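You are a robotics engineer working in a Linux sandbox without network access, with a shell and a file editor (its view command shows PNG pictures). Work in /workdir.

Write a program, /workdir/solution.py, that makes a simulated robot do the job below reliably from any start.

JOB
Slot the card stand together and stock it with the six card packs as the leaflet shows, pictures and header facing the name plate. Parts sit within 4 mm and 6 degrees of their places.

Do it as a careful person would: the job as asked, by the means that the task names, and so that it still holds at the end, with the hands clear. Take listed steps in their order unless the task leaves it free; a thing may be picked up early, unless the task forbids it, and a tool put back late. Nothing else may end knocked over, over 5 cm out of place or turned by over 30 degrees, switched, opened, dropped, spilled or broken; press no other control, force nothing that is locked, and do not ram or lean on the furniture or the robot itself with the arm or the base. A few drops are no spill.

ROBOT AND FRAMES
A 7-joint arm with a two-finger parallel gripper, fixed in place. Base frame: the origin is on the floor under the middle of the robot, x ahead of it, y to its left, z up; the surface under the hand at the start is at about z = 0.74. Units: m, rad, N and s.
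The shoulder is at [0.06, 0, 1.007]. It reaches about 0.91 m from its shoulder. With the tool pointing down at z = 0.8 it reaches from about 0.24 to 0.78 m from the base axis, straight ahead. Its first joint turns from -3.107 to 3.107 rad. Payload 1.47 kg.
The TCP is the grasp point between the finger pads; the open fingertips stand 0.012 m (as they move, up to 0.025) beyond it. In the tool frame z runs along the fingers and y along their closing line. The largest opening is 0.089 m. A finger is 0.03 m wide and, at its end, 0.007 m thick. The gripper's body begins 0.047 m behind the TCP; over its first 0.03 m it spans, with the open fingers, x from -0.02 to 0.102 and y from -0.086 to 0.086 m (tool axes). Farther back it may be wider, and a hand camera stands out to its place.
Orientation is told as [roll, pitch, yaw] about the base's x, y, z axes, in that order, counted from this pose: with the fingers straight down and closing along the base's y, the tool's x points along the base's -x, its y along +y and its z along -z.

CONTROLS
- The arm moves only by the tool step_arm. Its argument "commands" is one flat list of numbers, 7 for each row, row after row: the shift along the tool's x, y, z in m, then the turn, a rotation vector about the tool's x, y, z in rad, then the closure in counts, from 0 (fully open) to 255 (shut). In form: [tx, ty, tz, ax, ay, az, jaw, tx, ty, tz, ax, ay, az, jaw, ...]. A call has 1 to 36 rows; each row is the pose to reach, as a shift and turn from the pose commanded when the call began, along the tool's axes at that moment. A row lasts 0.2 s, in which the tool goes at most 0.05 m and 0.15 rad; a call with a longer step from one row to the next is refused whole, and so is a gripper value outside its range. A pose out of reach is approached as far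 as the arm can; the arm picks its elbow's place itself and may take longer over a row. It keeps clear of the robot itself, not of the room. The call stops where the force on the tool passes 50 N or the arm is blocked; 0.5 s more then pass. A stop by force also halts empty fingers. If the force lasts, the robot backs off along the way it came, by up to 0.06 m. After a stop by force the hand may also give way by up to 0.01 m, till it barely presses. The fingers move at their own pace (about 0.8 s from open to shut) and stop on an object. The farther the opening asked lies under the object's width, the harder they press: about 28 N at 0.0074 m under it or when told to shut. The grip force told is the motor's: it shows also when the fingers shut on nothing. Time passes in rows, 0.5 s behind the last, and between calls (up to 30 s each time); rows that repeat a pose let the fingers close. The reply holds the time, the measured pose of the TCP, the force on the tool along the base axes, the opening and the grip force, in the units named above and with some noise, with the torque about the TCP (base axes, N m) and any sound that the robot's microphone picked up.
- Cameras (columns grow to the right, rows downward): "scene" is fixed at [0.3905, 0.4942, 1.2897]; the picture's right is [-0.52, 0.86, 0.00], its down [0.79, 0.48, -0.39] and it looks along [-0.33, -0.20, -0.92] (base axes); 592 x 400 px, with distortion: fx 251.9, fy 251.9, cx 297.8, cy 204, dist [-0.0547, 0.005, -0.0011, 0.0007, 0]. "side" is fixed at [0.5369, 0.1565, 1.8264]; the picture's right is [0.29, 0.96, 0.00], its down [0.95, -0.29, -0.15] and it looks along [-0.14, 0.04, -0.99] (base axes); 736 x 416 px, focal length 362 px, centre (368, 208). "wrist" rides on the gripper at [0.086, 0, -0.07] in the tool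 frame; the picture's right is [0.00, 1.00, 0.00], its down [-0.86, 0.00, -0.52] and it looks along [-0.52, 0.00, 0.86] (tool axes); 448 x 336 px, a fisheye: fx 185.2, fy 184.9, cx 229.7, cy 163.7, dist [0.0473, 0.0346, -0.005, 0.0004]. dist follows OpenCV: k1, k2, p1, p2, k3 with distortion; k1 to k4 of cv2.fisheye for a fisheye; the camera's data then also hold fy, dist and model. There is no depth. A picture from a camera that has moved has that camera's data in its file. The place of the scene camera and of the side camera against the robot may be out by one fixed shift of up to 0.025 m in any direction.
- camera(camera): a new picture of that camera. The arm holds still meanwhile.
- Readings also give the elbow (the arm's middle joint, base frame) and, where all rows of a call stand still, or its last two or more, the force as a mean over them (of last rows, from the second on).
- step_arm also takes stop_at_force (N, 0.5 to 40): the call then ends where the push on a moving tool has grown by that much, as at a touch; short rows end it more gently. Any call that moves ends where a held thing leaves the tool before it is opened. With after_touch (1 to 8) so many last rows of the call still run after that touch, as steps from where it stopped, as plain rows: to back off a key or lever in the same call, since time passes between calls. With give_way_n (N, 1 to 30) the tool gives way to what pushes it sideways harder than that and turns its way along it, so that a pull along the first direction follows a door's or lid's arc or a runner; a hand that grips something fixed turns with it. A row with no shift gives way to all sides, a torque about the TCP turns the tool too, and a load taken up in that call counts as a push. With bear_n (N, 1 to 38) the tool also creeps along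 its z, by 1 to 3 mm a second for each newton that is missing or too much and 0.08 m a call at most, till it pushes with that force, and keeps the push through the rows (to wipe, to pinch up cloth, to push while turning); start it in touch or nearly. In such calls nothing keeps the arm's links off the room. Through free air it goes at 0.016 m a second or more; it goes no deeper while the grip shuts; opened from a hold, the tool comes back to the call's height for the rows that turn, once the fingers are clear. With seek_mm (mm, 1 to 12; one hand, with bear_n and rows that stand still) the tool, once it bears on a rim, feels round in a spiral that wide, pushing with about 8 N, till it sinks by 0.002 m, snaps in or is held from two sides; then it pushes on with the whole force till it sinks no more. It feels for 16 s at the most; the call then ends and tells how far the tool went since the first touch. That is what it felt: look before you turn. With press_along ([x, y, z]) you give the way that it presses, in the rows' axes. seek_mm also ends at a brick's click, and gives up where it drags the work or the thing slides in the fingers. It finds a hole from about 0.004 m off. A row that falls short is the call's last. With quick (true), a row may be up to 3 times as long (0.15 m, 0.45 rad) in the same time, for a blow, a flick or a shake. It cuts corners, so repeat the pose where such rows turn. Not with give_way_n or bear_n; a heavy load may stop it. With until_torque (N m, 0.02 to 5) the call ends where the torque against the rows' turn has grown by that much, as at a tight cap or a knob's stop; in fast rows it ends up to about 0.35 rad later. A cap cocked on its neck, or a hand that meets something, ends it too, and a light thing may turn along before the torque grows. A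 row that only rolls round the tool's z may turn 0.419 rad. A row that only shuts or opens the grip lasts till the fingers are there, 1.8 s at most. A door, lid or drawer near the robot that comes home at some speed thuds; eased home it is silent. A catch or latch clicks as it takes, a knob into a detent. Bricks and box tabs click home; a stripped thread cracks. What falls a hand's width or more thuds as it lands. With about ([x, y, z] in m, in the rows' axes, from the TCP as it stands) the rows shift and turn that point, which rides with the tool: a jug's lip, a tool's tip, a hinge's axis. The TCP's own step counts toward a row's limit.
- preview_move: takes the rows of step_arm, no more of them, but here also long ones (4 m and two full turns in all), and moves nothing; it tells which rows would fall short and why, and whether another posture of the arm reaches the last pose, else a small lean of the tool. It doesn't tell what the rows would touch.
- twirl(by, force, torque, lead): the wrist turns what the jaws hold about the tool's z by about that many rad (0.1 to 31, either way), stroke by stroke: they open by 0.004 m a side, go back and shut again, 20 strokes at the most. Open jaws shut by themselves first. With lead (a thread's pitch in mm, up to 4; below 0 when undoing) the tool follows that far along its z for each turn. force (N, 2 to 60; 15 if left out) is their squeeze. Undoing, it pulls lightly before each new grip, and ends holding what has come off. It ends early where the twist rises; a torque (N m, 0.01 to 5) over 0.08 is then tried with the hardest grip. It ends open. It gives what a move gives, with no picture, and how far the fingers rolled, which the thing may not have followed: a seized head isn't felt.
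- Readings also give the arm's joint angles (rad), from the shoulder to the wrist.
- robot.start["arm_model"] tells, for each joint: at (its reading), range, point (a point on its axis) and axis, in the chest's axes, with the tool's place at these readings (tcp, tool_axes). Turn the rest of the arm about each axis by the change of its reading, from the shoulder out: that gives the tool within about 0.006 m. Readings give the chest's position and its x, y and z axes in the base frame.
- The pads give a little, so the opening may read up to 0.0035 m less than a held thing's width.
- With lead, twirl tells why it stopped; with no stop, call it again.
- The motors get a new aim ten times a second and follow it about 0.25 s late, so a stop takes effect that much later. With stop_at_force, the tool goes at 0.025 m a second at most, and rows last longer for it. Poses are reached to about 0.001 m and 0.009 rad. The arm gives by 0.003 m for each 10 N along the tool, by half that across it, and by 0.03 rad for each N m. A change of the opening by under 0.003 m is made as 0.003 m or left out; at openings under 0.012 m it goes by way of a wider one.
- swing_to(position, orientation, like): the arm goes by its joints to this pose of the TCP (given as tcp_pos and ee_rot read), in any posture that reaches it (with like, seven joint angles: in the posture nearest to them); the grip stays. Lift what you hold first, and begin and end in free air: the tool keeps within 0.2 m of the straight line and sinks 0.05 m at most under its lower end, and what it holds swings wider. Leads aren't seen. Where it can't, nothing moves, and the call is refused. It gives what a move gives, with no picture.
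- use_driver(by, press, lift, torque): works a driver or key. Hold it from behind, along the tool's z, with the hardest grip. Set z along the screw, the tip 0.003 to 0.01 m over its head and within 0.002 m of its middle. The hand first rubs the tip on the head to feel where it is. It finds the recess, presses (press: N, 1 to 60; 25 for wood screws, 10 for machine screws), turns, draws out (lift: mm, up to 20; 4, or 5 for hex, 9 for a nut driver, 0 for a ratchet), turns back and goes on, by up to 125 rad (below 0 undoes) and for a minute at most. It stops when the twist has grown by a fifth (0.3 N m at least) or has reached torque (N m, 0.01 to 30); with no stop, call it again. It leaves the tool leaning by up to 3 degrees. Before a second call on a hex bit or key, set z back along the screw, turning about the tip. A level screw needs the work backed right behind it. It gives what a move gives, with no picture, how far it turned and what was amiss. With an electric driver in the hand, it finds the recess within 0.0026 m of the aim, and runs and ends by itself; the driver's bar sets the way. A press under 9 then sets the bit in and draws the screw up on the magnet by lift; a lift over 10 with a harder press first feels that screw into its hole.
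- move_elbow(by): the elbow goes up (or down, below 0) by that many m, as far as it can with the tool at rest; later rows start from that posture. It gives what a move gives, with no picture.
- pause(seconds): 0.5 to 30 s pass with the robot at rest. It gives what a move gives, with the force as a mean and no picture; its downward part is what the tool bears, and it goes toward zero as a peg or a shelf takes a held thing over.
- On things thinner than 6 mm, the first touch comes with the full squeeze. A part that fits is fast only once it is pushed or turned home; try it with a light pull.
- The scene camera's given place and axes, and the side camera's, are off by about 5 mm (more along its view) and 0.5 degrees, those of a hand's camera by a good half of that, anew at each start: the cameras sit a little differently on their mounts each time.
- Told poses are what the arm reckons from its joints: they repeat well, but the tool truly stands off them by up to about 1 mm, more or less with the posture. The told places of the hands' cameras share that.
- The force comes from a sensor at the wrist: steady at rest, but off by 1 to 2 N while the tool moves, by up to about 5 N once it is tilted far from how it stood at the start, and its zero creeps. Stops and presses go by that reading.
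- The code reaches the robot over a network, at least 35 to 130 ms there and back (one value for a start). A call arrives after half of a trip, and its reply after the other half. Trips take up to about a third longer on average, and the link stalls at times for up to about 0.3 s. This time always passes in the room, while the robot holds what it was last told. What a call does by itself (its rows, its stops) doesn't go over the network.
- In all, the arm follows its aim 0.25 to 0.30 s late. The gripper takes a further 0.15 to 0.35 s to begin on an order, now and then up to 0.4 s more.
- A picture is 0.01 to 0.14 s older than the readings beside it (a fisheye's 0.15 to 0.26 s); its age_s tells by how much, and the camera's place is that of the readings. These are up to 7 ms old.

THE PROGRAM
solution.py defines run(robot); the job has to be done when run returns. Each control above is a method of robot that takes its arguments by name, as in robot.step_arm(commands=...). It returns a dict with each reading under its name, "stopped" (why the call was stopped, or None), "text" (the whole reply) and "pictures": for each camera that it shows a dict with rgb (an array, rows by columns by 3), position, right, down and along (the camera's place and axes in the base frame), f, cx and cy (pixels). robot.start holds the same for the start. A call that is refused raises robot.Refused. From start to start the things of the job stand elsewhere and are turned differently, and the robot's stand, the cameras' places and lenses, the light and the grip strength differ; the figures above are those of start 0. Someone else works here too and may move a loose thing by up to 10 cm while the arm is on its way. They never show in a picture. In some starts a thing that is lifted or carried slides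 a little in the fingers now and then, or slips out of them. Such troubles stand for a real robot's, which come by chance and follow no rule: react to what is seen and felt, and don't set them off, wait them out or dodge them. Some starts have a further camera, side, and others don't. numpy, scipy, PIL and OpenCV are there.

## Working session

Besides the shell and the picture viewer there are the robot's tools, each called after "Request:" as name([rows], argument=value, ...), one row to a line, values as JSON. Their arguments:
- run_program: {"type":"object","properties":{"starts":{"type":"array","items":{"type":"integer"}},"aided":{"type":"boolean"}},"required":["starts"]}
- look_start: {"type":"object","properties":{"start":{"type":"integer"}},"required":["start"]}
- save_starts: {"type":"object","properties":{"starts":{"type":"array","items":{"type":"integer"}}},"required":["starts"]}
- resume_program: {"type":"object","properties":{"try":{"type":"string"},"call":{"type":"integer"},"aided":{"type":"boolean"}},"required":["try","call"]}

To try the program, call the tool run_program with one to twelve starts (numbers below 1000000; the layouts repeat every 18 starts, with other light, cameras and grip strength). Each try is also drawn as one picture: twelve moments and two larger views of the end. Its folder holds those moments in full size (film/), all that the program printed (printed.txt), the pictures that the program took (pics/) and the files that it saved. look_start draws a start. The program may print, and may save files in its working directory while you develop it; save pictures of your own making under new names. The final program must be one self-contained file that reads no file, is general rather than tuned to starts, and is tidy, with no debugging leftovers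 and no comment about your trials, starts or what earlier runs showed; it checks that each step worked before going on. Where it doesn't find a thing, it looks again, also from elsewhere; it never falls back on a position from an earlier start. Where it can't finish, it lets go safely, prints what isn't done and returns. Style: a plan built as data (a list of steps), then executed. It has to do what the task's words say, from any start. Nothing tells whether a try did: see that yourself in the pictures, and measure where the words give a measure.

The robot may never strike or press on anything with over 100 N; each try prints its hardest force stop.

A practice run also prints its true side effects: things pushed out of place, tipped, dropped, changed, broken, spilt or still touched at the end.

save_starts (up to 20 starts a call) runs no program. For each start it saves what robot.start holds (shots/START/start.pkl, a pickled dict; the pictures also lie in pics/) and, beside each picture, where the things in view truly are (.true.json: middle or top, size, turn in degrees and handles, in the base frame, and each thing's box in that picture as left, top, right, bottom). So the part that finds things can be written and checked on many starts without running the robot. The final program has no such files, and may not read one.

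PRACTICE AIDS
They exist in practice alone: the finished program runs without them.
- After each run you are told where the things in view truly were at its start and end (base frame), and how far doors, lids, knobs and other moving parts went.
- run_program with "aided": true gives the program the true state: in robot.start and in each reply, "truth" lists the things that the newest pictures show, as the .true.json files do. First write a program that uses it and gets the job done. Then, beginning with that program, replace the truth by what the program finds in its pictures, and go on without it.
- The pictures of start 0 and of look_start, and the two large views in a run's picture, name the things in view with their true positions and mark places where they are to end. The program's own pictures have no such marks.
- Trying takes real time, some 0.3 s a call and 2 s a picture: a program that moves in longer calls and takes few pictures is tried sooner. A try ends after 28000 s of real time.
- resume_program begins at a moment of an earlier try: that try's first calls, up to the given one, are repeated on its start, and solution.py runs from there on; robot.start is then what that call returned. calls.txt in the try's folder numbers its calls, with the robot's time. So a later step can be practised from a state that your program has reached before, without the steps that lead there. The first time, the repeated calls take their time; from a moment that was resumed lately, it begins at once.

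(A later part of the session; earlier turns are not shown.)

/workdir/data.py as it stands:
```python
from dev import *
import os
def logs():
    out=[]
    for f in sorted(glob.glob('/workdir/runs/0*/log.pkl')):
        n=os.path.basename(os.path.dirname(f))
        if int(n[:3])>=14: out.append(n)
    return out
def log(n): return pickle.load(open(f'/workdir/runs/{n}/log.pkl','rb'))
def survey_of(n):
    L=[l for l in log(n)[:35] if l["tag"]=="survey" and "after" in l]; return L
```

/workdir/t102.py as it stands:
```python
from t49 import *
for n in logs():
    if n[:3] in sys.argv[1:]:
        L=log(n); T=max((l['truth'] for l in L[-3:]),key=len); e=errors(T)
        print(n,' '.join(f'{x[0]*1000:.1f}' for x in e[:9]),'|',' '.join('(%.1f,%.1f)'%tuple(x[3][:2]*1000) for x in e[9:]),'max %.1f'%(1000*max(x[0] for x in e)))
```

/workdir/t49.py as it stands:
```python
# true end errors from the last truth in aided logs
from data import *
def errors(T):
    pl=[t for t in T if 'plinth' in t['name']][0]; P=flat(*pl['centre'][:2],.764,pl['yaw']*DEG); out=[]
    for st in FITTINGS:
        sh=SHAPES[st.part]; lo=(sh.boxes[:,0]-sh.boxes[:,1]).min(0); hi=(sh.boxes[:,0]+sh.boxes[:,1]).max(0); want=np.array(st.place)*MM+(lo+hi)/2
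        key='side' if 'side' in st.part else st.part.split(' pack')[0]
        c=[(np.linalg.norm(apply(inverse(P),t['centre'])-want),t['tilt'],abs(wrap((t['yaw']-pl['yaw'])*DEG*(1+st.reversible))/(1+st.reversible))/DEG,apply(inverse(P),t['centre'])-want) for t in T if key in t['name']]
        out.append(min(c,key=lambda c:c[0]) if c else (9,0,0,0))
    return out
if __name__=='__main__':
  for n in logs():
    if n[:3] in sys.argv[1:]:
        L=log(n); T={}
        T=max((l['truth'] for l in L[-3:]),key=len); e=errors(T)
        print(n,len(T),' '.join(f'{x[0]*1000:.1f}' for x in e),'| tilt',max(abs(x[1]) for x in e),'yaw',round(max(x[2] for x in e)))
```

```bash
cd /workdir && ls && cat build.sh && wc -l src/*.py | tail -20 && diff -rq src src_bak_ctx15b
```

```text
A3.pkl
R88.npy
base.py
build.sh
data.py
dev.py
e.py
e055.py
e061.py
e072.py
e1.py
e2.py
e3.py
e4.py
e5.py
e6.py
e7.py
e8.py
e9.py
ed.py
final_v1.py
final_v2.py
final_v3.py
final_v4.py
final_v5.py
lib0.py
meas.py
mkresume.py
mount3.pkl
o1.txt
o2.txt
o_after.txt
o_before.txt
o_dry.txt
pics
q.pkl
runs
s136.pkl
sheet.py
shots
sol.py
solution.py
src
src_bak_ctx10
src_bak_ctx12
src_bak_ctx13
src_bak_ctx14
src_bak_ctx15
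src_bak_ctx15b
src_bak_ctx4
src_bak_ctx5
src_bak_ctx6
src_bak_ctx7
src_bak_ctx7b
src_bak_ctx8
start0
t1.py
t10.py
t100.py
t101.py
t102.py
t103.py
t104.py
t105.py
t106.py
t107.py
t108.py
t109.py
t11.py
t110.py
t111.py
t12.py
t120.py
t121.py
t122.py
t123.py
t13.py
t130.py
t131.py
t132.py
t133.py
t14.py
t15.py
t16.py
t17.py
t18.py
t19.py
t2.py
t20.py
t21.py
t22.py
t23.py
t24.py
t25.py
t26.py
t27.py
t28.py
t29.py
t3.py
t30.py
t31.py
t32.py
t33.py
t34.py
t35.py
t36.py
t37.py
t38.py
t39.py
t4.py
t40.py
t41.py
t42.py
t43.py
t44.py
t45.py
t46.py
t47.py
t48.py
t49.py
t5.py
t50.py
t51.py
t52.py
t53.py
t54.py
t55.py
t56.py
t57.py
t58.py
t59.py
t6.py
t60.py
t61.py
t62.py
t63.py
t64.py
t65.py
t66.py
t67.py
t68.py
t69.py
t7.py
t70.py
t71.py
t72.py
t73.py
t74.py
t75.py
t76.py
t77.py
t78.py
t79.py
t8.py
t80.py
t81.py
t82.py
t83.py
t84.py
t85.py
t86.py
t87.py
t88.py
t89.py
t9.py
t90.py
t91.py
t92.py
t93.py
t94.py
t95.py
t96.py
t97.py
t98.py
t99.py
v
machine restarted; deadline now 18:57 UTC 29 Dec
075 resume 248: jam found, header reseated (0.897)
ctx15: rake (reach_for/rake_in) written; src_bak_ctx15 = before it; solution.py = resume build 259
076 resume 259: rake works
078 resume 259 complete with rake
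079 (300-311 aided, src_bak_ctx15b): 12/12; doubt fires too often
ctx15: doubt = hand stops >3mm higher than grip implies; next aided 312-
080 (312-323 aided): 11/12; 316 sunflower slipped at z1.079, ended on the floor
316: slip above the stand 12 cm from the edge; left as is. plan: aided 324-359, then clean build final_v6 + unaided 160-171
#!/bin/bash
cd /workdir; cat src/[a-y]_*.py > solution.py; for f in "$@"; do cat src/$f >> solution.py; done; python3 -c "import ast;ast.parse(open('solution.py').read())"
   218 src/c_camera.py
   419 src/d_finder.py
   167 src/e_room.py
   266 src/f_grips.py
   120 src/g_arm.py
    21 src/h_plan.py
   265 src/i_eyes.py
   435 src/j_worker.py
     5 src/z_aim.py
    43 src/z_collect.py
    88 src/z_dev.py
    24 src/z_drop.py
    24 src/z_drop2.py
    23 src/z_drop3.py
    24 src/z_drop4.py
    15 src/z_resume.py
     2 src/z_short.py
    18 src/z_slide.py
     2 src/z_x.py
  2514 total
```

```bash
cd /workdir && cat e072.py && cat t74.py && cat t75.py && python3 t102.py 081
```

```text
from t73 import *
ENDS = {
150: "391 175 755 149|461 133 825 149|322 216 825 149|418 220 786 149|400 190 803 -31|382 160 837 -31|364 130 897 149|373 144 864 149|447 183 813 149|372 225 813 149|390 174 830 149|428 152 847 149|353 196 847 149|409 204 796 -31|336 167 881 149|409 123 881 149",
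151: "486 253 755 -41|426 306 825 -41|546 199 825 -41|451 213 786 138|475 240 803 -42|498 266 837 138|521 292 897 -42|463 227 796 -42|494 197 813 -42|430 255 813 -42|510 279 864 -42|453 281 847 -42|517 223 847 -42|486 253 830 138|476 307 881 -41|541 250 881 -42",
152: "448 146 755 78|431 67 825 78|465 225 825 78|499 135 786 78|465 142 803 -102|431 150 837 78|397 157 897 78|448 147 830 78|492 181 813 78|473 96 813 78|482 139 796 -102|457 187 847 78|439 103 847 78|413 153 864 78|404 111 881 78|422 195 881 78",
153: "486 257 755 54|438 192 825 54|533 323 825 54|528 226 786 54|500 247 803 54|471 268 837 54|444 288 897 54|458 279 864 54|490 202 813 54|540 271 813 54|486 258 830 54|510 292 847 54|461 221 847 54|514 237 796 -126|433 243 881 54|483 312 881 54",
154: "437 243 755 -129|489 305 825 -129|386 180 825 -129|397 276 786 -129|424 254 803 51|452 231 837 51|479 209 897 -130|466 221 864 -129|384 231 813 -129|438 297 813 -129|439 243 830 51|411 209 847 -129|465 276 847 -127|411 264 796 51|492 254 881 -129|438 188 881 -129",
155: "493 207 755 -138|554 260 825 -138|433 153 825 -138|458 246 786 -138|482 219 803 42|505 193 837 -138|528 167 897 -138|517 180 864 42|503 261 813 -139|438 205 813 -138|493 206 830 42|461 177 847 -138|525 235 847 -139|471 232 796 -138|484 152 881 -138|549 208 881 -138",
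156: "372 220 755 84|363 140 825 84|379 301 825 84|423 215 786 -96|388 218 803 -96|354 222 837 84|319 225 897 84|336 224 864 84|411 259 813 84|403 174 813 84|371 221 830 -95|373 263 847 86|367 176 847 84|405 216 796 -96|341 267 881 85|332 181 881 84",
157: "464 346 755 153|536 309 825 153|391 382 825 153|487 392 786 153|471 361 803 153|455 329 837 -27|440 298 897 153|463 345 830 -26|441 396 813 154|517 357 813 153|447 314 864 153|502 326 847 153|426 365 847 154|479 376 796 153|409 335 881 153|487 295 881 153",
158: "544 152 755 -32|476 196 825 -32|613 110 825 -32|517 108 786 -32|535 138 803 148|554 168 837 148|572 197 897 -32|526 124 796 -32|489 147 813 -32|562 101 813 -32|563 182 864 -32|580 129 847 -32|507 176 847 -32|545 153 830 148|526 204 881 -33|599 159 881 -32",
159: "442 134 755 45|385 77 825 45|499 192 825 45|479 97 786 45|454 122 803 -135|429 147 837 -135|405 171 897 45|417 160 864 45|437 78 813 45|498 140 813 46|467 111 796 -135|472 165 847 45|411 104 847 45|442 135 830 -135|446 191 881 45|386 130 881 45",
}
show(ENDS); fronts('072',ENDS)
# recovery episodes in unaided runs: runs of high pictures after the survey
import glob, json, sys, numpy as np
for d in sorted(glob.glob(f'runs/{sys.argv[1]}_*')):
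    calls=[l.split() for l in open(d+'/calls.txt')]; cams=[c for c in calls if c[3]=='camera']
    fs=sorted(glob.glob(d+'/pics/*_wrist.json')); 
    fs=fs[-len(cams):]
    z=[json.load(open(f))['position'][2] for f in fs]
    idx=[int(c[0]) for c in cams]
    s=''.join('H' if h>1.0 else '.' for h in z)
    print(d[5:],len(fs),s)
    k=12
    while k<len(s)-4:
        if s[k:k+3]=='HHH' and idx[k+2]-idx[k]<=9:
            j=k
            while j<len(s) and s[j]=='H': j+=1
            print('    ',k,j-k,'call',idx[k],'t',cams[k][1],fs[k][-14:],np.round(z[k:j],2)); k=j
        else: k+=1
import glob, sys
from data import *
E=eval(sys.argv[2]); ims=[]
for s,k in E:
    d=f'runs/{sys.argv[1]}_start{s}'; calls=[l.split() for l in open(d+'/calls.txt')]; cams=[c for c in calls if c[3]=='camera']
    fs=sorted(glob.glob(d+'/pics/*_wrist.png'))[-len(cams):]
    for j in (k-2,k-1,k,k+1):
        im=cv2.imread(fs[j])[...,::-1].astype(float); im=(np.clip(im/np.percentile(im,99),0,1)**.8*255).astype(np.uint8).copy()
        cv2.putText(im,f'{s} call {cams[j][0]} t {cams[j][1]}',(5,20),0,.6,(0,255,255),2); ims.append(im)
save('s.png',grid(ims,4))
081_start324 0.2 1.3 1.0 1.0 1.0 0.3 1.1 1.5 2.3 | (-1.9,-0.7) (0.2,-0.3) (-1.0,-0.2) (0.5,1.1) (-2.4,0.2) (-0.3,0.6) max 2.4
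081_start325 0.4 1.3 0.4 1.2 1.1 0.3 1.1 1.1 1.7 | (-0.7,-0.4) (0.5,0.0) (-2.0,-0.4) (0.6,0.2) (-1.8,-1.6) (0.7,0.4) max 2.4
081_start326 0.7 0.7 0.3 0.6 0.9 0.9 1.4 1.5 1.2 | (-1.1,1.1) (1.1,1.1) (-1.1,0.7) (0.4,1.4) (-1.8,1.1) (0.4,-0.4) max 2.1
081_start327 0.9 0.9 0.3 0.6 0.8 0.9 1.4 1.1 1.2 | (-1.1,-0.4) (0.4,-1.1) (-2.5,-0.7) (-0.3,-0.7) (-1.1,-1.1) (0.4,-0.4) max 2.6
081_start328 1.6 0.8 0.7 1.0 0.6 0.8 1.5 1.1 1.9 | (0.8,1.1) (2.2,-0.4) (-0.4,0.3) (1.8,-0.6) (-0.2,-0.7) (1.5,-0.8) max 2.2
081_start329 0.4 1.0 1.3 1.0 1.3 0.5 1.8 1.5 1.2 | (-1.9,0.9) (1.3,1.1) (-2.3,-0.3) (-0.4,1.6) (-1.4,1.2) (0.1,-0.1) max 2.3
081_start330 1.3 0.9 0.3 0.3 0.3 0.3 1.5 0.5 1.1 | (-1.1,-0.2) (1.0,0.2) (-1.0,-0.2) (0.2,-0.3) (-1.0,-0.2) (1.6,-0.6) max 1.7
081_start331 1.6 0.8 0.9 0.6 0.6 0.7 1.3 1.1 1.2 | (-0.2,-0.2) (1.6,0.2) (-0.6,-1.3) (1.8,-1.6) (-0.8,0.4) (1.5,-1.4) max 2.5
081_start332 0.7 0.7 0.5 0.5 0.5 0.4 1.0 1.1 1.5 | (-0.4,1.0) (1.7,-0.2) (-1.2,1.0) (-0.0,-0.3) (-1.7,0.2) (1.2,0.2) max 1.7
081_start333 1.1 1.3 1.5 1.4 0.9 0.6 1.0 1.5 1.5 | (-1.1,0.5) (1.5,0.3) (-0.8,1.0) (1.0,0.3) (-1.3,1.1) (1.1,-0.5) max 1.7
081_start334 0.6 1.5 0.8 0.6 1.0 0.9 2.3 2.1 1.9 | (-2.4,0.8) (0.1,0.4) (-1.3,0.2) (0.6,0.5) (-2.3,-0.9) (-0.9,1.6) max 2.6
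081_start335 1.5 0.8 0.3 1.3 1.1 1.0 1.2 1.1 1.8 | (-1.0,1.0) (0.0,1.2) (-1.3,1.3) (0.5,-0.6) (-2.2,0.8) (0.9,0.4) max 2.4
```

```bash
cd /workdir && ./build.sh && cp solution.py final_v6.py && wc solution.py && awk 'length>120' solution.py | wc -l && sed -n 1,520p solution.py
```

```text
  2246  14414 115153 solution.py
0
"""Slots the card stand together and stocks it with the six card packs.

The hand's camera finds every part by fitting its known shape to the pictures. PLAN lists the steps in the leaflet's
order. For each one a Worker picks a grip and a free way, measures the part in the fingers against the stand, lowers it
by feel and checks where it ended. After any trouble it looks again and plans anew from what it sees.
"""
import contextlib
import functools
import itertools
from collections import namedtuple

import cv2
import numpy as np
from scipy.ndimage import distance_transform_edt
from scipy.spatial.transform import Rotation

MM = 0.001
DEG = np.pi / 180
X, Y, Z = np.eye(3)


class Trouble(Exception):
    """Something did not go as it should."""


# Pictures that make no sense can also upset the arithmetic.
TROUBLES = Trouble, ArithmeticError, LookupError, ValueError


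# ---------------------------------------------------------------- poses

def frame(rotation=np.eye(3), position=(0, 0, 0)):
    pose = np.eye(4)
    pose[:3, :3], pose[:3, 3] = rotation, position
    return pose


def shift(x=0.0, y=0.0, z=0.0):
    return frame(position=(x, y, z))


def turn(axis, angle):
    return frame(Rotation.from_rotvec(np.multiply(axis, angle)).as_matrix())


def flat(x, y, z, yaw):
    return shift(x, y, z) @ turn(Z, yaw)


def twist(step):
    return frame(Rotation.from_rotvec(step[3:]).as_matrix(), step[:3])


def untwist(pose):
    return np.r_[pose[:3, 3], Rotation.from_matrix(pose[:3, :3]).as_rotvec()]


def inverse(pose):
    return frame(pose[:3, :3].T, -pose[:3, :3].T @ pose[:3, 3])


def apply(pose, points):
    return np.asarray(points) @ pose[:3, :3].T + pose[:3, 3]


def dot(a, b):
    return np.einsum("...j,...j", a, b)


def unit(vectors):
    return vectors / (np.linalg.norm(vectors, axis=-1, keepdims=True) + 1e-12)


def yaw_of(pose):
    return np.arctan2(pose[1, 0], pose[0, 0])


def lean_of(tools):
    return np.arccos(np.clip(-tools[..., 2, 2], -1, 1))


def wrap(angle):
    return (angle + np.pi) % (2 * np.pi) - np.pi


def apart(a, b):
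    """Distance and angle between two poses."""
    step = untwist(inverse(a) @ b)
    return np.linalg.norm(step[:3]), np.linalg.norm(step[3:])


# ---------------------------------------------------------------- shapes

EDGE_SPACING = 1.25 * MM


def box(x, y, z):
    """A box from its spans in mm, as its middle and half size in m."""
    spans = np.array([x, y, z], float) * MM
    return np.array([spans.mean(1), np.ptp(spans, axis=1) / 2])


def within(boxes, points):
    return (np.abs(points[:, None] - boxes[:, 0]) < boxes[:, 1]).all(2).any(1)


def lowest(pose, boxes):
    return (apply(pose, boxes[:, 0])[:, 2] - boxes[:, 1] @ np.abs(pose[2, :3])).min()


def oblong(u, v):
    return [(u[0], v[0]), (u[1], v[0]), (u[1], v[1]), (u[0], v[1])]


def prism(outline, axis, span, only=None):
    """Edges of an anticlockwise outline (mm) drawn out along an axis.

    An edge is its two ends and, for each of its faces, the normal and the way across.
    """
    w, u, v = np.roll(np.eye(3), -axis, axis=0)
    ring = [(a * u + b * v) * MM for a, b in outline]
    low, high = (w * s * MM for s in span)
    edges = []
    for k, here in enumerate(ring):
        before, after = ring[k - 1], ring[(k + 1) % len(ring)]
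        out, last = unit(np.cross(after - here, w)), unit(np.cross(here - before, w))
        depth = -out * min(np.ptp(np.array(ring) @ out), 0.03)
        edges.append((here + high, after + high, w, depth, out, low - high))
        edges.append((here + low, after + low, -w, depth, out, high - low))
        if np.cross(last, out) @ w > 0.5:
            edges.append((here + low, here + high, last, before - here, out, after - here))
    return [e for e in edges if only is None or only((e[0] + e[1]) / 2 / MM)]


def mark(outline, axis, level, facing):
    """Edges of an outline drawn on a face."""
    edges = prism(outline, axis, (level, level))
    normal = np.eye(3)[axis] * facing
    return [(a, b, normal, across, normal, -unit(across)) for a, b, n, across, _, _ in edges if n[axis] > 0.5]


class Shape:
    """A thing's edges, as points to look for in pictures, and the boxes that it fills."""

    def __init__(self, edges, boxes):
        self.boxes = np.array(boxes)
        rows, order = [], []
        for a, b, *faces in edges:
            half = max(0, int((np.linalg.norm(b - a) / 2 - 1.2 * MM) / EDGE_SPACING))
            ticks, tangent = range(-half, half + 1), unit(b - a)
            order += ticks
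            rows += [[(a + b) / 2 + tangent * k * EDGE_SPACING, tangent, *faces] for k in ticks]
        rows = np.array(rows).reshape(-1, 6, 3)
        self.points, self.tangents, self.order = rows[:, 0], rows[:, 1], np.array(order, int)
        self.normals, self.across = rows[:, [2, 4]], rows[:, [3, 5]]


class Body:
    """A thing with a pose, which may ride on another."""

    def __init__(self, name, shape, pose, parent=None):
        self.name, self.shape, self.local, self.parent = name, shape, pose, parent

    @property
    def pose(self):
        return self.local if self.parent is None else self.parent.pose @ self.local

    def put(self, pose, parent=None):
        self.parent = parent
        self.local = pose if parent is None else inverse(parent.pose) @ pose

    def chain(self):
        return [self] + (self.parent.chain() if self.parent else [])

# ---------------------------------------------------------------- the robot

SHOULDER = np.array([0.06, 0.0, 1.007])
DOWN = frame(np.diag([-1.0, 1.0, -1.0]))
CAMERA = shift(0.0863, 0, -0.0687) @ turn(Y, -31.18 * DEG) @ turn(Z, 90 * DEG)
FULL_OPENING = 0.0889


def fingertip(width):
    """How far the fingertips stand beyond the TCP at an opening."""
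    return np.sqrt(0.055 ** 2 - (width / 2 - 0.009) ** 2) - 0.0299


@functools.lru_cache(maxsize=64)
def hand_boxes(width):
    """The hand in the tool frame: each finger from its pad up, then body and wrist, and last the camera."""
    half, tip = width / 2 / MM, fingertip(width) / MM
    boxes = []
    for side in (1, -1):
        for wide, y, z in ((15.5, (0, 7), (39, 0)), (9, (7, 13.5), (39, 9.5)), (15.5, (0, 18), (52, 38)),
                           (13, (0, 35), (72, 51))):
            boxes.append(box((-wide, wide), (side * (half + y[0]), side * (half + y[1])), (tip - z[0], tip - z[1])))
        boxes.append(box((-8, 8), (side * 30, side * (52 + 0.78 * half)), (-85, -33 - 0.3 * half)))
    return np.array(boxes + [box((-27, 27), (-52, 52), (-90, -45)), box((-36, 36), (-52, 52), (-150, -90)),
                             box((-58, -30), (-22, 22), (-123, -81)), box((-52, 52), (-52, 52), (-290, -150)),
                             box((70, 113), (-14, 14), (-102, -62)), box((30, 80), (-7, 7), (-135, -88))])


def reach_left(tool):
    """How much farther the arm could stretch at this pose."""
    axis = tool[..., :3, 2]
    wrist = tool[..., :3, 3] - 0.247 * axis - SHOULDER
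    return 0.6488 - np.hypot((wrist * axis).sum(-1), np.linalg.norm(np.cross(wrist, axis), axis=-1) - 0.076)


WRIST_BOXES = np.array([box((-62, 125), (-70, 70), (-60, 55))])
FOREARM_BOXES = np.array([box((-330, 0), (-65, 65), (-62, 62))])
UPPER_ARM, FOREARM = 0.2977, 0.3512


def posture(tools):
    """With the elbow up: the wrist from the shoulder, the way from it across to the tool's axis, and the forearm."""
    axis = tools[..., :3, 2]
    top = tools[..., :3, 3] - 0.247 * axis - SHOULDER
    outward = top
    for _ in range(3):
        across = unit(outward - axis * dot(outward, axis)[..., None])
        wrist = top - 0.076 * across
        span, along = np.linalg.norm(wrist, axis=-1, keepdims=True), unit(wrist)
        bend = np.arccos(np.minimum(1, (FOREARM ** 2 + span ** 2 - UPPER_ARM ** 2) / (2 * FOREARM * span)))
        below = unit(along * along[..., 2:] - Z)
        forearm, outward = (along * np.cos(a) + below * np.sin(a) for a in (bend, bend + 0.22))
    return wrist, across, forearm


def wrist_turn(tools):
    """How far the last joint is from the middle of its range. In the arm's own plane the wrist only bends."""
    wrist, across, _ = posture(tools)
    axis, sideways = tools[..., :3, 2], unit(np.cross(Z, wrist))
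    across = np.where(np.abs(dot(axis, sideways))[..., None] < 0.07, np.cross(axis, sideways), across)
    return np.arctan2(dot(across, tools[..., :3, 1]), dot(across, tools[..., :3, 0]))


def arm_links(tool):
    """Pose and boxes of the wrist and of the forearm."""
    wrist, across, forearm = posture(tool)
    axis, sideways = tool[:3, 2], unit(np.cross(Z, wrist))
    return [(frame(np.array([across, np.cross(axis, across), axis]).T, SHOULDER + wrist), WRIST_BOXES),
            (frame(np.array([forearm, sideways, np.cross(forearm, sideways)]).T, SHOULDER + wrist), FOREARM_BOXES)]


# ---------------------------------------------------------------- the kit (mm)

TABLE, MAT = 0.740, 0.746
PLY = (-2.5, 2.5)
SLOT_ROWS = (-52.5, -17.5, 17.5, 52.5)
STEP_TOPS = (42, 76, 110, 144)


def notch(middle, mouth, floor):
    """A slot with a chamfered mouth, as it is met going anticlockwise round a panel."""
    way = np.sign(floor - mouth)
    half = [(4.7, mouth), (3.2, mouth + 3 * way), (3.2, floor)]
    return [(middle - way * w, v) for w, v in half] + [(middle + way * w, v) for w, v in half[::-1]]


def side_shape(inward):
    outline = [(-65, 11.5), (-55, 11.5), (-55, 0), (55, 0), (55, 11.5), (65, 11.5)]
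    boxes, edges = [box(PLY, (-55, 55), (0, 12))], []
    for row, top in zip(SLOT_ROWS[::-1], STEP_TOPS[::-1]):
        outline += [(min(row + 13.1, 65), top), *notch(row, top, top - 16), (max(row - 12.4, -65), top)]
        boxes.append(box(PLY, (row - 12.4, 65), (max(top - 34, 11.5), top)))
        if top > STEP_TOPS[0]:
            boxes.append(box(PLY, (row - 17, row), (top - 34, top - 17)))
            ledge = sorted((2.5 * inward, 9.5 * inward)), (row - 28.5, row - 6.5), (top - 64, top - 59)
            boxes.append(box(*ledge))
            edges += prism(oblong(*ledge[:2]), 2, ledge[2], lambda at: abs(at[0]) > 4 and at[2] > top - 60)
    return Shape(edges + prism(outline, 0, PLY), boxes)


def panel_shape(height, depth, arch=0):
    top = [(80 * np.cos(a), height + arch * np.sin(a)) for a in np.linspace(0, np.pi, 15)] if arch else []
    outline = [(-98, 0), *notch(-85, 0, depth), *notch(85, 0, depth), (98, 0), (98, height), *top, (-98, height)]
    boxes = [box((-98, 98), PLY, (0, height))]
    boxes += [box((-x, x), PLY, (height, z - 0.3)) for x, z in top[1:7]]
    return Shape(prism([(z, x) for x, z in outline[::-1]], 1, PLY), boxes)


def block_shape(*blocks, marks=(), only=None):
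    edges = [edge for x, y, z in blocks for edge in prism(oblong(x, y), 2, z, only)]
    return Shape(edges + list(marks), [box(*block) for block in blocks])


PLINTH = block_shape(((-105, 105), (-75, 75), (-18, 0)), only=lambda at: at[2] > -5 and at[1] > -70,
                     marks=[edge for x in (-85, 85) for edge in mark(oblong((x - 3.2, x + 3.2), (-56, 56)), 2, 0, 1)])
LEFT_SIDE, RIGHT_SIDE = side_shape(1), side_shape(-1)
LOW_RAIL, TALL_RAIL, HEADER = panel_shape(38, 12.5), panel_shape(72, 46.5), panel_shape(100, 46.5, arch=25)
SHELF = block_shape(((-81, 81), (-14.4, 14.4), (0, 4)), ((-2, 2), (-14.4, 14.4), (4, 53)))
PACK = block_shape(((-38, 38), (-10, 10), (-38, 38)), marks=mark(oblong((-30.5, 30.5), (-30.5, 30.5)), 1, -10, -1))
FRONT = PACK.normals[..., 1] < -0.5
PACK.across[FRONT] = 7.5 * MM * unit(PACK.across[FRONT])
RACK = block_shape(((-60, 60), (-14, 264), (0, 18)), only=lambda at: at[2] > 10)
LEAFLET = block_shape(((-211, 211), (0, 303), (-4, 0)))

SHAPES = {"left side": LEFT_SIDE, "right side": RIGHT_SIDE, "low rail": LOW_RAIL, "tall rail": TALL_RAIL,
          "header": HEADER, "shelf": SHELF, "rose pack": PACK, "sunflower pack": PACK, "strawberry pack": PACK}

FIXTURES = PLINTH, RACK
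PLYWOOD = LEFT_SIDE, RIGHT_SIDE, LOW_RAIL, TALL_RAIL, SHELF
QUARTERS = [turn(Y, k * 90 * DEG) for k in range(4)]
HALF_TURN = turn(Z, np.pi)
FLIPS = np.eye(4), HALF_TURN

# How a thing may be found on a level face.
LIES = {shape: [np.eye(4), *(turn(axis, angle * DEG) for axis in axes for angle in (-90, 90))] for shape, axes in (
    (PLINTH, ()), (RACK, ()), (PACK, [X]), (SHELF, [X]), (LOW_RAIL, [X]), (TALL_RAIL, [X]), (HEADER, [X]),
    (LEFT_SIDE, [Y]), (RIGHT_SIDE, [Y]))}

# How a part may be set down on the mat, best first.
RESTS = {shape: LIES[shape][1:] for shape in (LEFT_SIDE, RIGHT_SIDE, LOW_RAIL, TALL_RAIL, HEADER)}
RESTS.update({SHELF: LIES[SHELF] + [turn(Y, angle * DEG) for angle in (-148.2, 148.2)],
              PACK: LIES[PACK] + QUARTERS[1:]})
RESTS = {shape: [shift(*-apply(lie, shape.points.mean(0))[:2], -lowest(lie, shape.boxes)) @ lie for lie in lies]
         for shape, lies in RESTS.items()}

# How a panel can stand in a slot of the rack.
STANCES = {shape: [np.eye(4), *(shift(z=0.098) @ QUARTERS[k] @ shift(z=-height / 2) for k in (1, 3))]
           for shape, height in ((LOW_RAIL, 0.038), (TALL_RAIL, 0.072), (HEADER, 0.1))}
STANCES.update({shape: [turn(Z, -90 * DEG), turn(Z, -90 * DEG) @ shift(z=0.065) @ turn(X, -90 * DEG) @ shift(z=-0.072)]
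                for shape in (LEFT_SIDE, RIGHT_SIDE)})

# The panels as they are packed, in the frame of the rack, whose origin lies on the mat under the first slot.
RACK_SLOTS = [(name, flat(0, y * MM, 0.006, yaw * DEG)) for name, y, yaw in (
    ("low rail", 0, 0), ("tall rail", 45, 0), ("tall rail", 90, 0),
    ("left side", 140, -90), ("right side", 195, -90), ("header", 250, 0))]

# The bench, in a frame on the middle of the mat: mat, table and the bounds of the working space.
BENCH = block_shape(((-389, 389), (-284, 284), (-6, 0)), ((-670, 620), (-300, 590), (-50, -6)),
                    ((650, 700), (-900, 900), (0, 900)), only=lambda at: at[2] > -1 and at[0] < 400)
MAT_SIZE = 2 * BENCH.boxes[0, 1, :2]
LEAFLET_PLACE = shift(0, 0.0843, 0.0036) @ turn(X, 60 * DEG)

# ---------------------------------------------------------------- pictures

LENS_CIRCLE = 222
EDGE_NOISE = 0.8
PROFILE_STEP = 0.25


class Picture:
    """A picture in linear light, with its lens, the hand that took it and the camera's mount on that hand."""

    def __init__(self, data, mount, width):
        self.rgb = data["rgb"].astype(np.float32) ** 2 / 255
        axes = np.array([data["right"], data["down"], data["along"]]).T
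        told = frame(Rotation.from_matrix(axes).as_matrix(), data["position"])
        self.hand, self.mount, self.width = Body("hand", None, told @ inverse(CAMERA)), mount, width
        self.focal = np.array([data["f"], data.get("fy", data["f"])])
        self.centre = np.array([data["cx"], data["cy"]])
        self.dist = data["dist"]
        spots = self.grid()[60:280:7, 70:380:7].reshape(-1, 2)
        self.grain = np.percentile(edge_profiles(self, spots, np.tile((0.6, 0.8), (len(spots), 1)), PROFILE_STEP), 45)

    @property
    def pose(self):
        return self.hand.pose @ self.mount.local

    def bend(self, angle):
        k, a2 = self.dist, angle * angle
        return angle * (1 + a2 * (k[0] + a2 * (k[1] + a2 * (k[2] + a2 * k[3]))))

    def pixels(self, local):
        """Pixels of points given in the camera's frame."""
        off = np.hypot(local[..., 0], local[..., 1]) + 1e-12
        return local[..., :2] * (self.bend(np.arctan2(off, local[..., 2])) / off)[..., None] * self.focal + self.centre

    def project(self, points):
        return self.pixels(apply(inverse(self.pose), points))

    def grid(self):
        return np.stack(np.indices(self.rgb.shape[:2])[::-1], axis=-1)

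    def rays(self):
        """The direction of each pixel, in the base frame."""
        plane, angles = (self.grid() - self.centre) / self.focal, np.linspace(0, 1.5, 200)
        angle = np.interp(np.linalg.norm(plane, axis=-1, keepdims=True), self.bend(angles), angles)
        return np.dstack([unit(plane) * np.sin(angle), np.cos(angle)]) @ self.pose[:3, :3].T

    def inside(self, pixels, margin=3):
        framed = (pixels > margin) & (pixels < np.array(self.rgb.shape[1::-1]) - 1 - margin)
        return framed.all(-1) & (np.linalg.norm(pixels - self.centre, axis=-1) < LENS_CIRCLE - margin)


def sample(image, pixels, method=cv2.INTER_LINEAR):
    grid = pixels.astype(np.float32).reshape(-1, pixels.shape[-2], 2)
    values = cv2.remap(image, grid, None, method)
    return values.reshape(pixels.shape[:-1] + image.shape[2:])


def hidden(eye, points, pose, boxes, grow=0.0):
    """Which points lie behind one of the boxes, seen from the eye."""
    back = inverse(pose)
    start = apply(back, points)
    way = apply(back, eye) - start
    way = np.where(np.abs(way) < 1e-9, 1e-9, way)[:, None]
    middle = (boxes[:, 0] - start[:, None]) / way
    half = (boxes[:, 1] + grow) / np.abs(way)
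    return (np.maximum((middle - half).max(-1), 0) < np.minimum((middle + half).min(-1), 1)).any(-1)


def in_view(picture, points, things):
    """Which points neither the hand nor one of these things hides."""
    eye, shows = picture.pose[:3, 3], np.ones(len(points), bool)
    points = points + 0.004 * unit(eye - points)
    blockers = [(body.pose, body.shape.boxes, MM) for body in things if body.shape is not BENCH]
    for pose, boxes, grow in [(picture.hand.pose, hand_boxes(picture.width)[:-2], 2 * MM), *blockers]:
        if shows.any():
            shows[shows] = ~hidden(eye, points[shows], pose, boxes, grow)
    return shows


def give(x=0.0, y=0.0, z=0.0, roll=0.0, pitch=0.0, yaw=0.0):
    """How far a pose may be off, along and about its own axes, in mm and degrees."""
    return np.r_[np.array([x, y, z]) * MM, np.array([roll, pitch, yaw]) * DEG] + 1e-7


def clear_edges(picture, body, things):
    """The edge points of a body that the picture shows well: their numbers, pixels and normals."""
    shape, pose, eye = body.shape, body.pose, picture.pose[:3, 3]
    to_camera = inverse(picture.pose) @ pose
    pixels = picture.pixels(apply(to_camera, shape.points))
    along = picture.pixels(apply(to_camera, shape.points + EDGE_SPACING * shape.tangents)) - pixels
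    stride = np.ceil(2.2 / np.linalg.norm(along, axis=1).clip(1e-3)).astype(int)
    index = np.flatnonzero(picture.inside(pixels, 6) & (stride < 12) & (shape.order % stride == 0))
    points, normals = shape.points[index], unit(along)[:, ::-1] * (1, -1)
    facing = np.einsum("nkj,nj->nk", shape.normals[index], apply(inverse(pose), eye) - points) > 0
    spread = picture.pixels(apply(to_camera, points[:, None] + shape.across[index])) - pixels[index, None]
    spread = np.abs(np.einsum("nkj,nj->nk", spread, normals[index])) * facing
    index = index[(spread >= 2.4).any(1) & ~((spread > 0.35) & (spread < 2.4)).any(1)]
    raised = apply(pose, shape.points + 0.3 * MM * shape.normals.sum(1))
    index = index[~hidden(eye, raised[index], pose, shape.boxes)]
    index = index[in_view(picture, raised[index], [other for other in things if other is not body])]
    return index, pixels[index], normals[index]


def edge_profiles(picture, pixels, normals, reach):
    """How strong a colour step there is at each offset from the pixels, along their normals."""
    count = int(reach / PROFILE_STEP) + 3
    lines = pixels[:, None] + PROFILE_STEP * np.arange(-count, count + 1)[:, None] * normals[:, None]
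    sideways = (normals[:, ::-1] * (1, -1))[:, None]
    colours = sum(sample(picture.rgb, lines + k * sideways, cv2.INTER_CUBIC) for k in (-1, 0, 1)) / 3
    slope = colours[:, 6:] - colours[:, :-6]
    grey = slope.mean(-1, keepdims=True)
    level = 1.6 * cv2.blur(colours.mean(-1), (21, 1))[:, 3:-3].clip(0) + 4
    return np.sqrt(grey[..., 0] ** 2 + 1.5 * ((slope - grey) ** 2).sum(-1)) / level


def nearest_edges(profiles):
    """The likeliest edge in each profile: its offset and its strength."""
    left, middle, right = profiles[:, :-2], profiles[:, 1:-1], profiles[:, 2:]
    at = PROFILE_STEP * (np.arange(middle.shape[1]) - middle.shape[1] // 2)
    rank = np.sqrt(middle) * np.exp(-(at / at[-1]) ** 2) * ((middle >= left) & (middle > right))
    rows, best = np.arange(len(profiles)), rank.argmax(1)
    left, middle, right = left[rows, best], middle[rows, best], right[rows, best]
    fine = 0.5 * (left - right) / np.minimum(left - 2 * middle + right, -1e-6)
    return at[best] + PROFILE_STEP * fine.clip(-0.8, 0.8), middle * (rank[rows, best] > 0)


def edge_slopes(picture, body, index, normals, movers):
    """The pixels of edge points, and how far each goes along its normal with each shift and turn of each mover."""
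    back = inverse(picture.pose)
    local = apply(back @ body.pose, body.shape.points[index])
    pixels = picture.pixels(local)
    slope = ((picture.pixels(local[:, None] + 1e-5 * np.eye(3)) - pixels[:, None]) * normals[:, None]).sum(-1) / 1e-5
    rows = np.zeros((len(index), len(movers), 6))
    links = [(link, back @ link.pose, 1) for link in body.chain()]
    for link, pose, sign in [*links, (picture.hand, back @ picture.hand.pose, -1), (picture.mount, np.eye(4), -1)]:
        if link in movers:
            both = np.hstack([slope @ pose[:3, :3], np.cross(local - pose[:3, 3], slope) @ pose[:3, :3]])
            rows[:, movers.index(link)] += sign * both
    return pixels, rows


def best_move(profiles, offsets, slopes):
    """The move, in units of its give, that brings the most points onto edges; found by narrowing samples."""
    random = np.random.default_rng(0)
    spread = np.percentile(np.linalg.norm(slopes, axis=1), 80)
    tries, size = np.vstack([np.zeros(6), 1.2 * random.normal(size=(900, 6))]), 1.0
    while True:
        blur = int(0.3 * size * spread / PROFILE_STEP)
        table = cv2.dilate(profiles / (profiles + 0.1), np.ones((1, 2 * blur + 1)))
        at = ((offsets + tries @ slopes.T) / PROFILE_STEP + table.shape[1] / 2).astype(int).clip(0, table.shape[1] - 1)
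        best = tries[np.argsort(0.15 * (tries ** 2).sum(1) - table[np.arange(len(table)), at].sum(1))[:20]]
        if size * spread < 0.7:
            return best[0]
        size *= 0.4
        tries = np.vstack([best, np.repeat(best, 20, axis=0) + size * random.normal(size=(400, 6))])


def fit(pictures, bodies, things, free):
    """Moves what is free, each within its give, till the bodies' edges lie on the edges in the pictures.

    Gives, for each body, how many edge points were found and how many should show, for the edges along each axis.
    """
    movers, sigma = list(free), np.array(list(free.values()))
    total = np.zeros_like(sigma)

    def visible():
        sights = [(picture, body, *clear_edges(picture, body, things)) for picture in pictures for body in bodies]
        return [sight for sight in sights if len(sight[2])]

    def advance(step):
        total[:] += step
        for mover, part in zip(movers, step * sigma):
            mover.local = mover.local @ twist(part)

    sights = visible()
    if sights and movers:
        slopes = sigma * np.vstack([edge_slopes(p, body, index, normals, movers)[1]
                                    for p, body, index, _, normals in sights])
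        spread = np.linalg.norm(slopes, axis=2)
        reach = min(3 * np.percentile(np.linalg.norm(spread, axis=1), 99) + 2, 40)
        profiles = np.vstack([edge_profiles(p, pixels, normals, reach) for p, _, _, pixels, normals in sights])
        step = np.zeros_like(sigma)
        for k in np.flatnonzero(spread.max(0) > 1):
            mine = spread[:, k] > 1e-3
```

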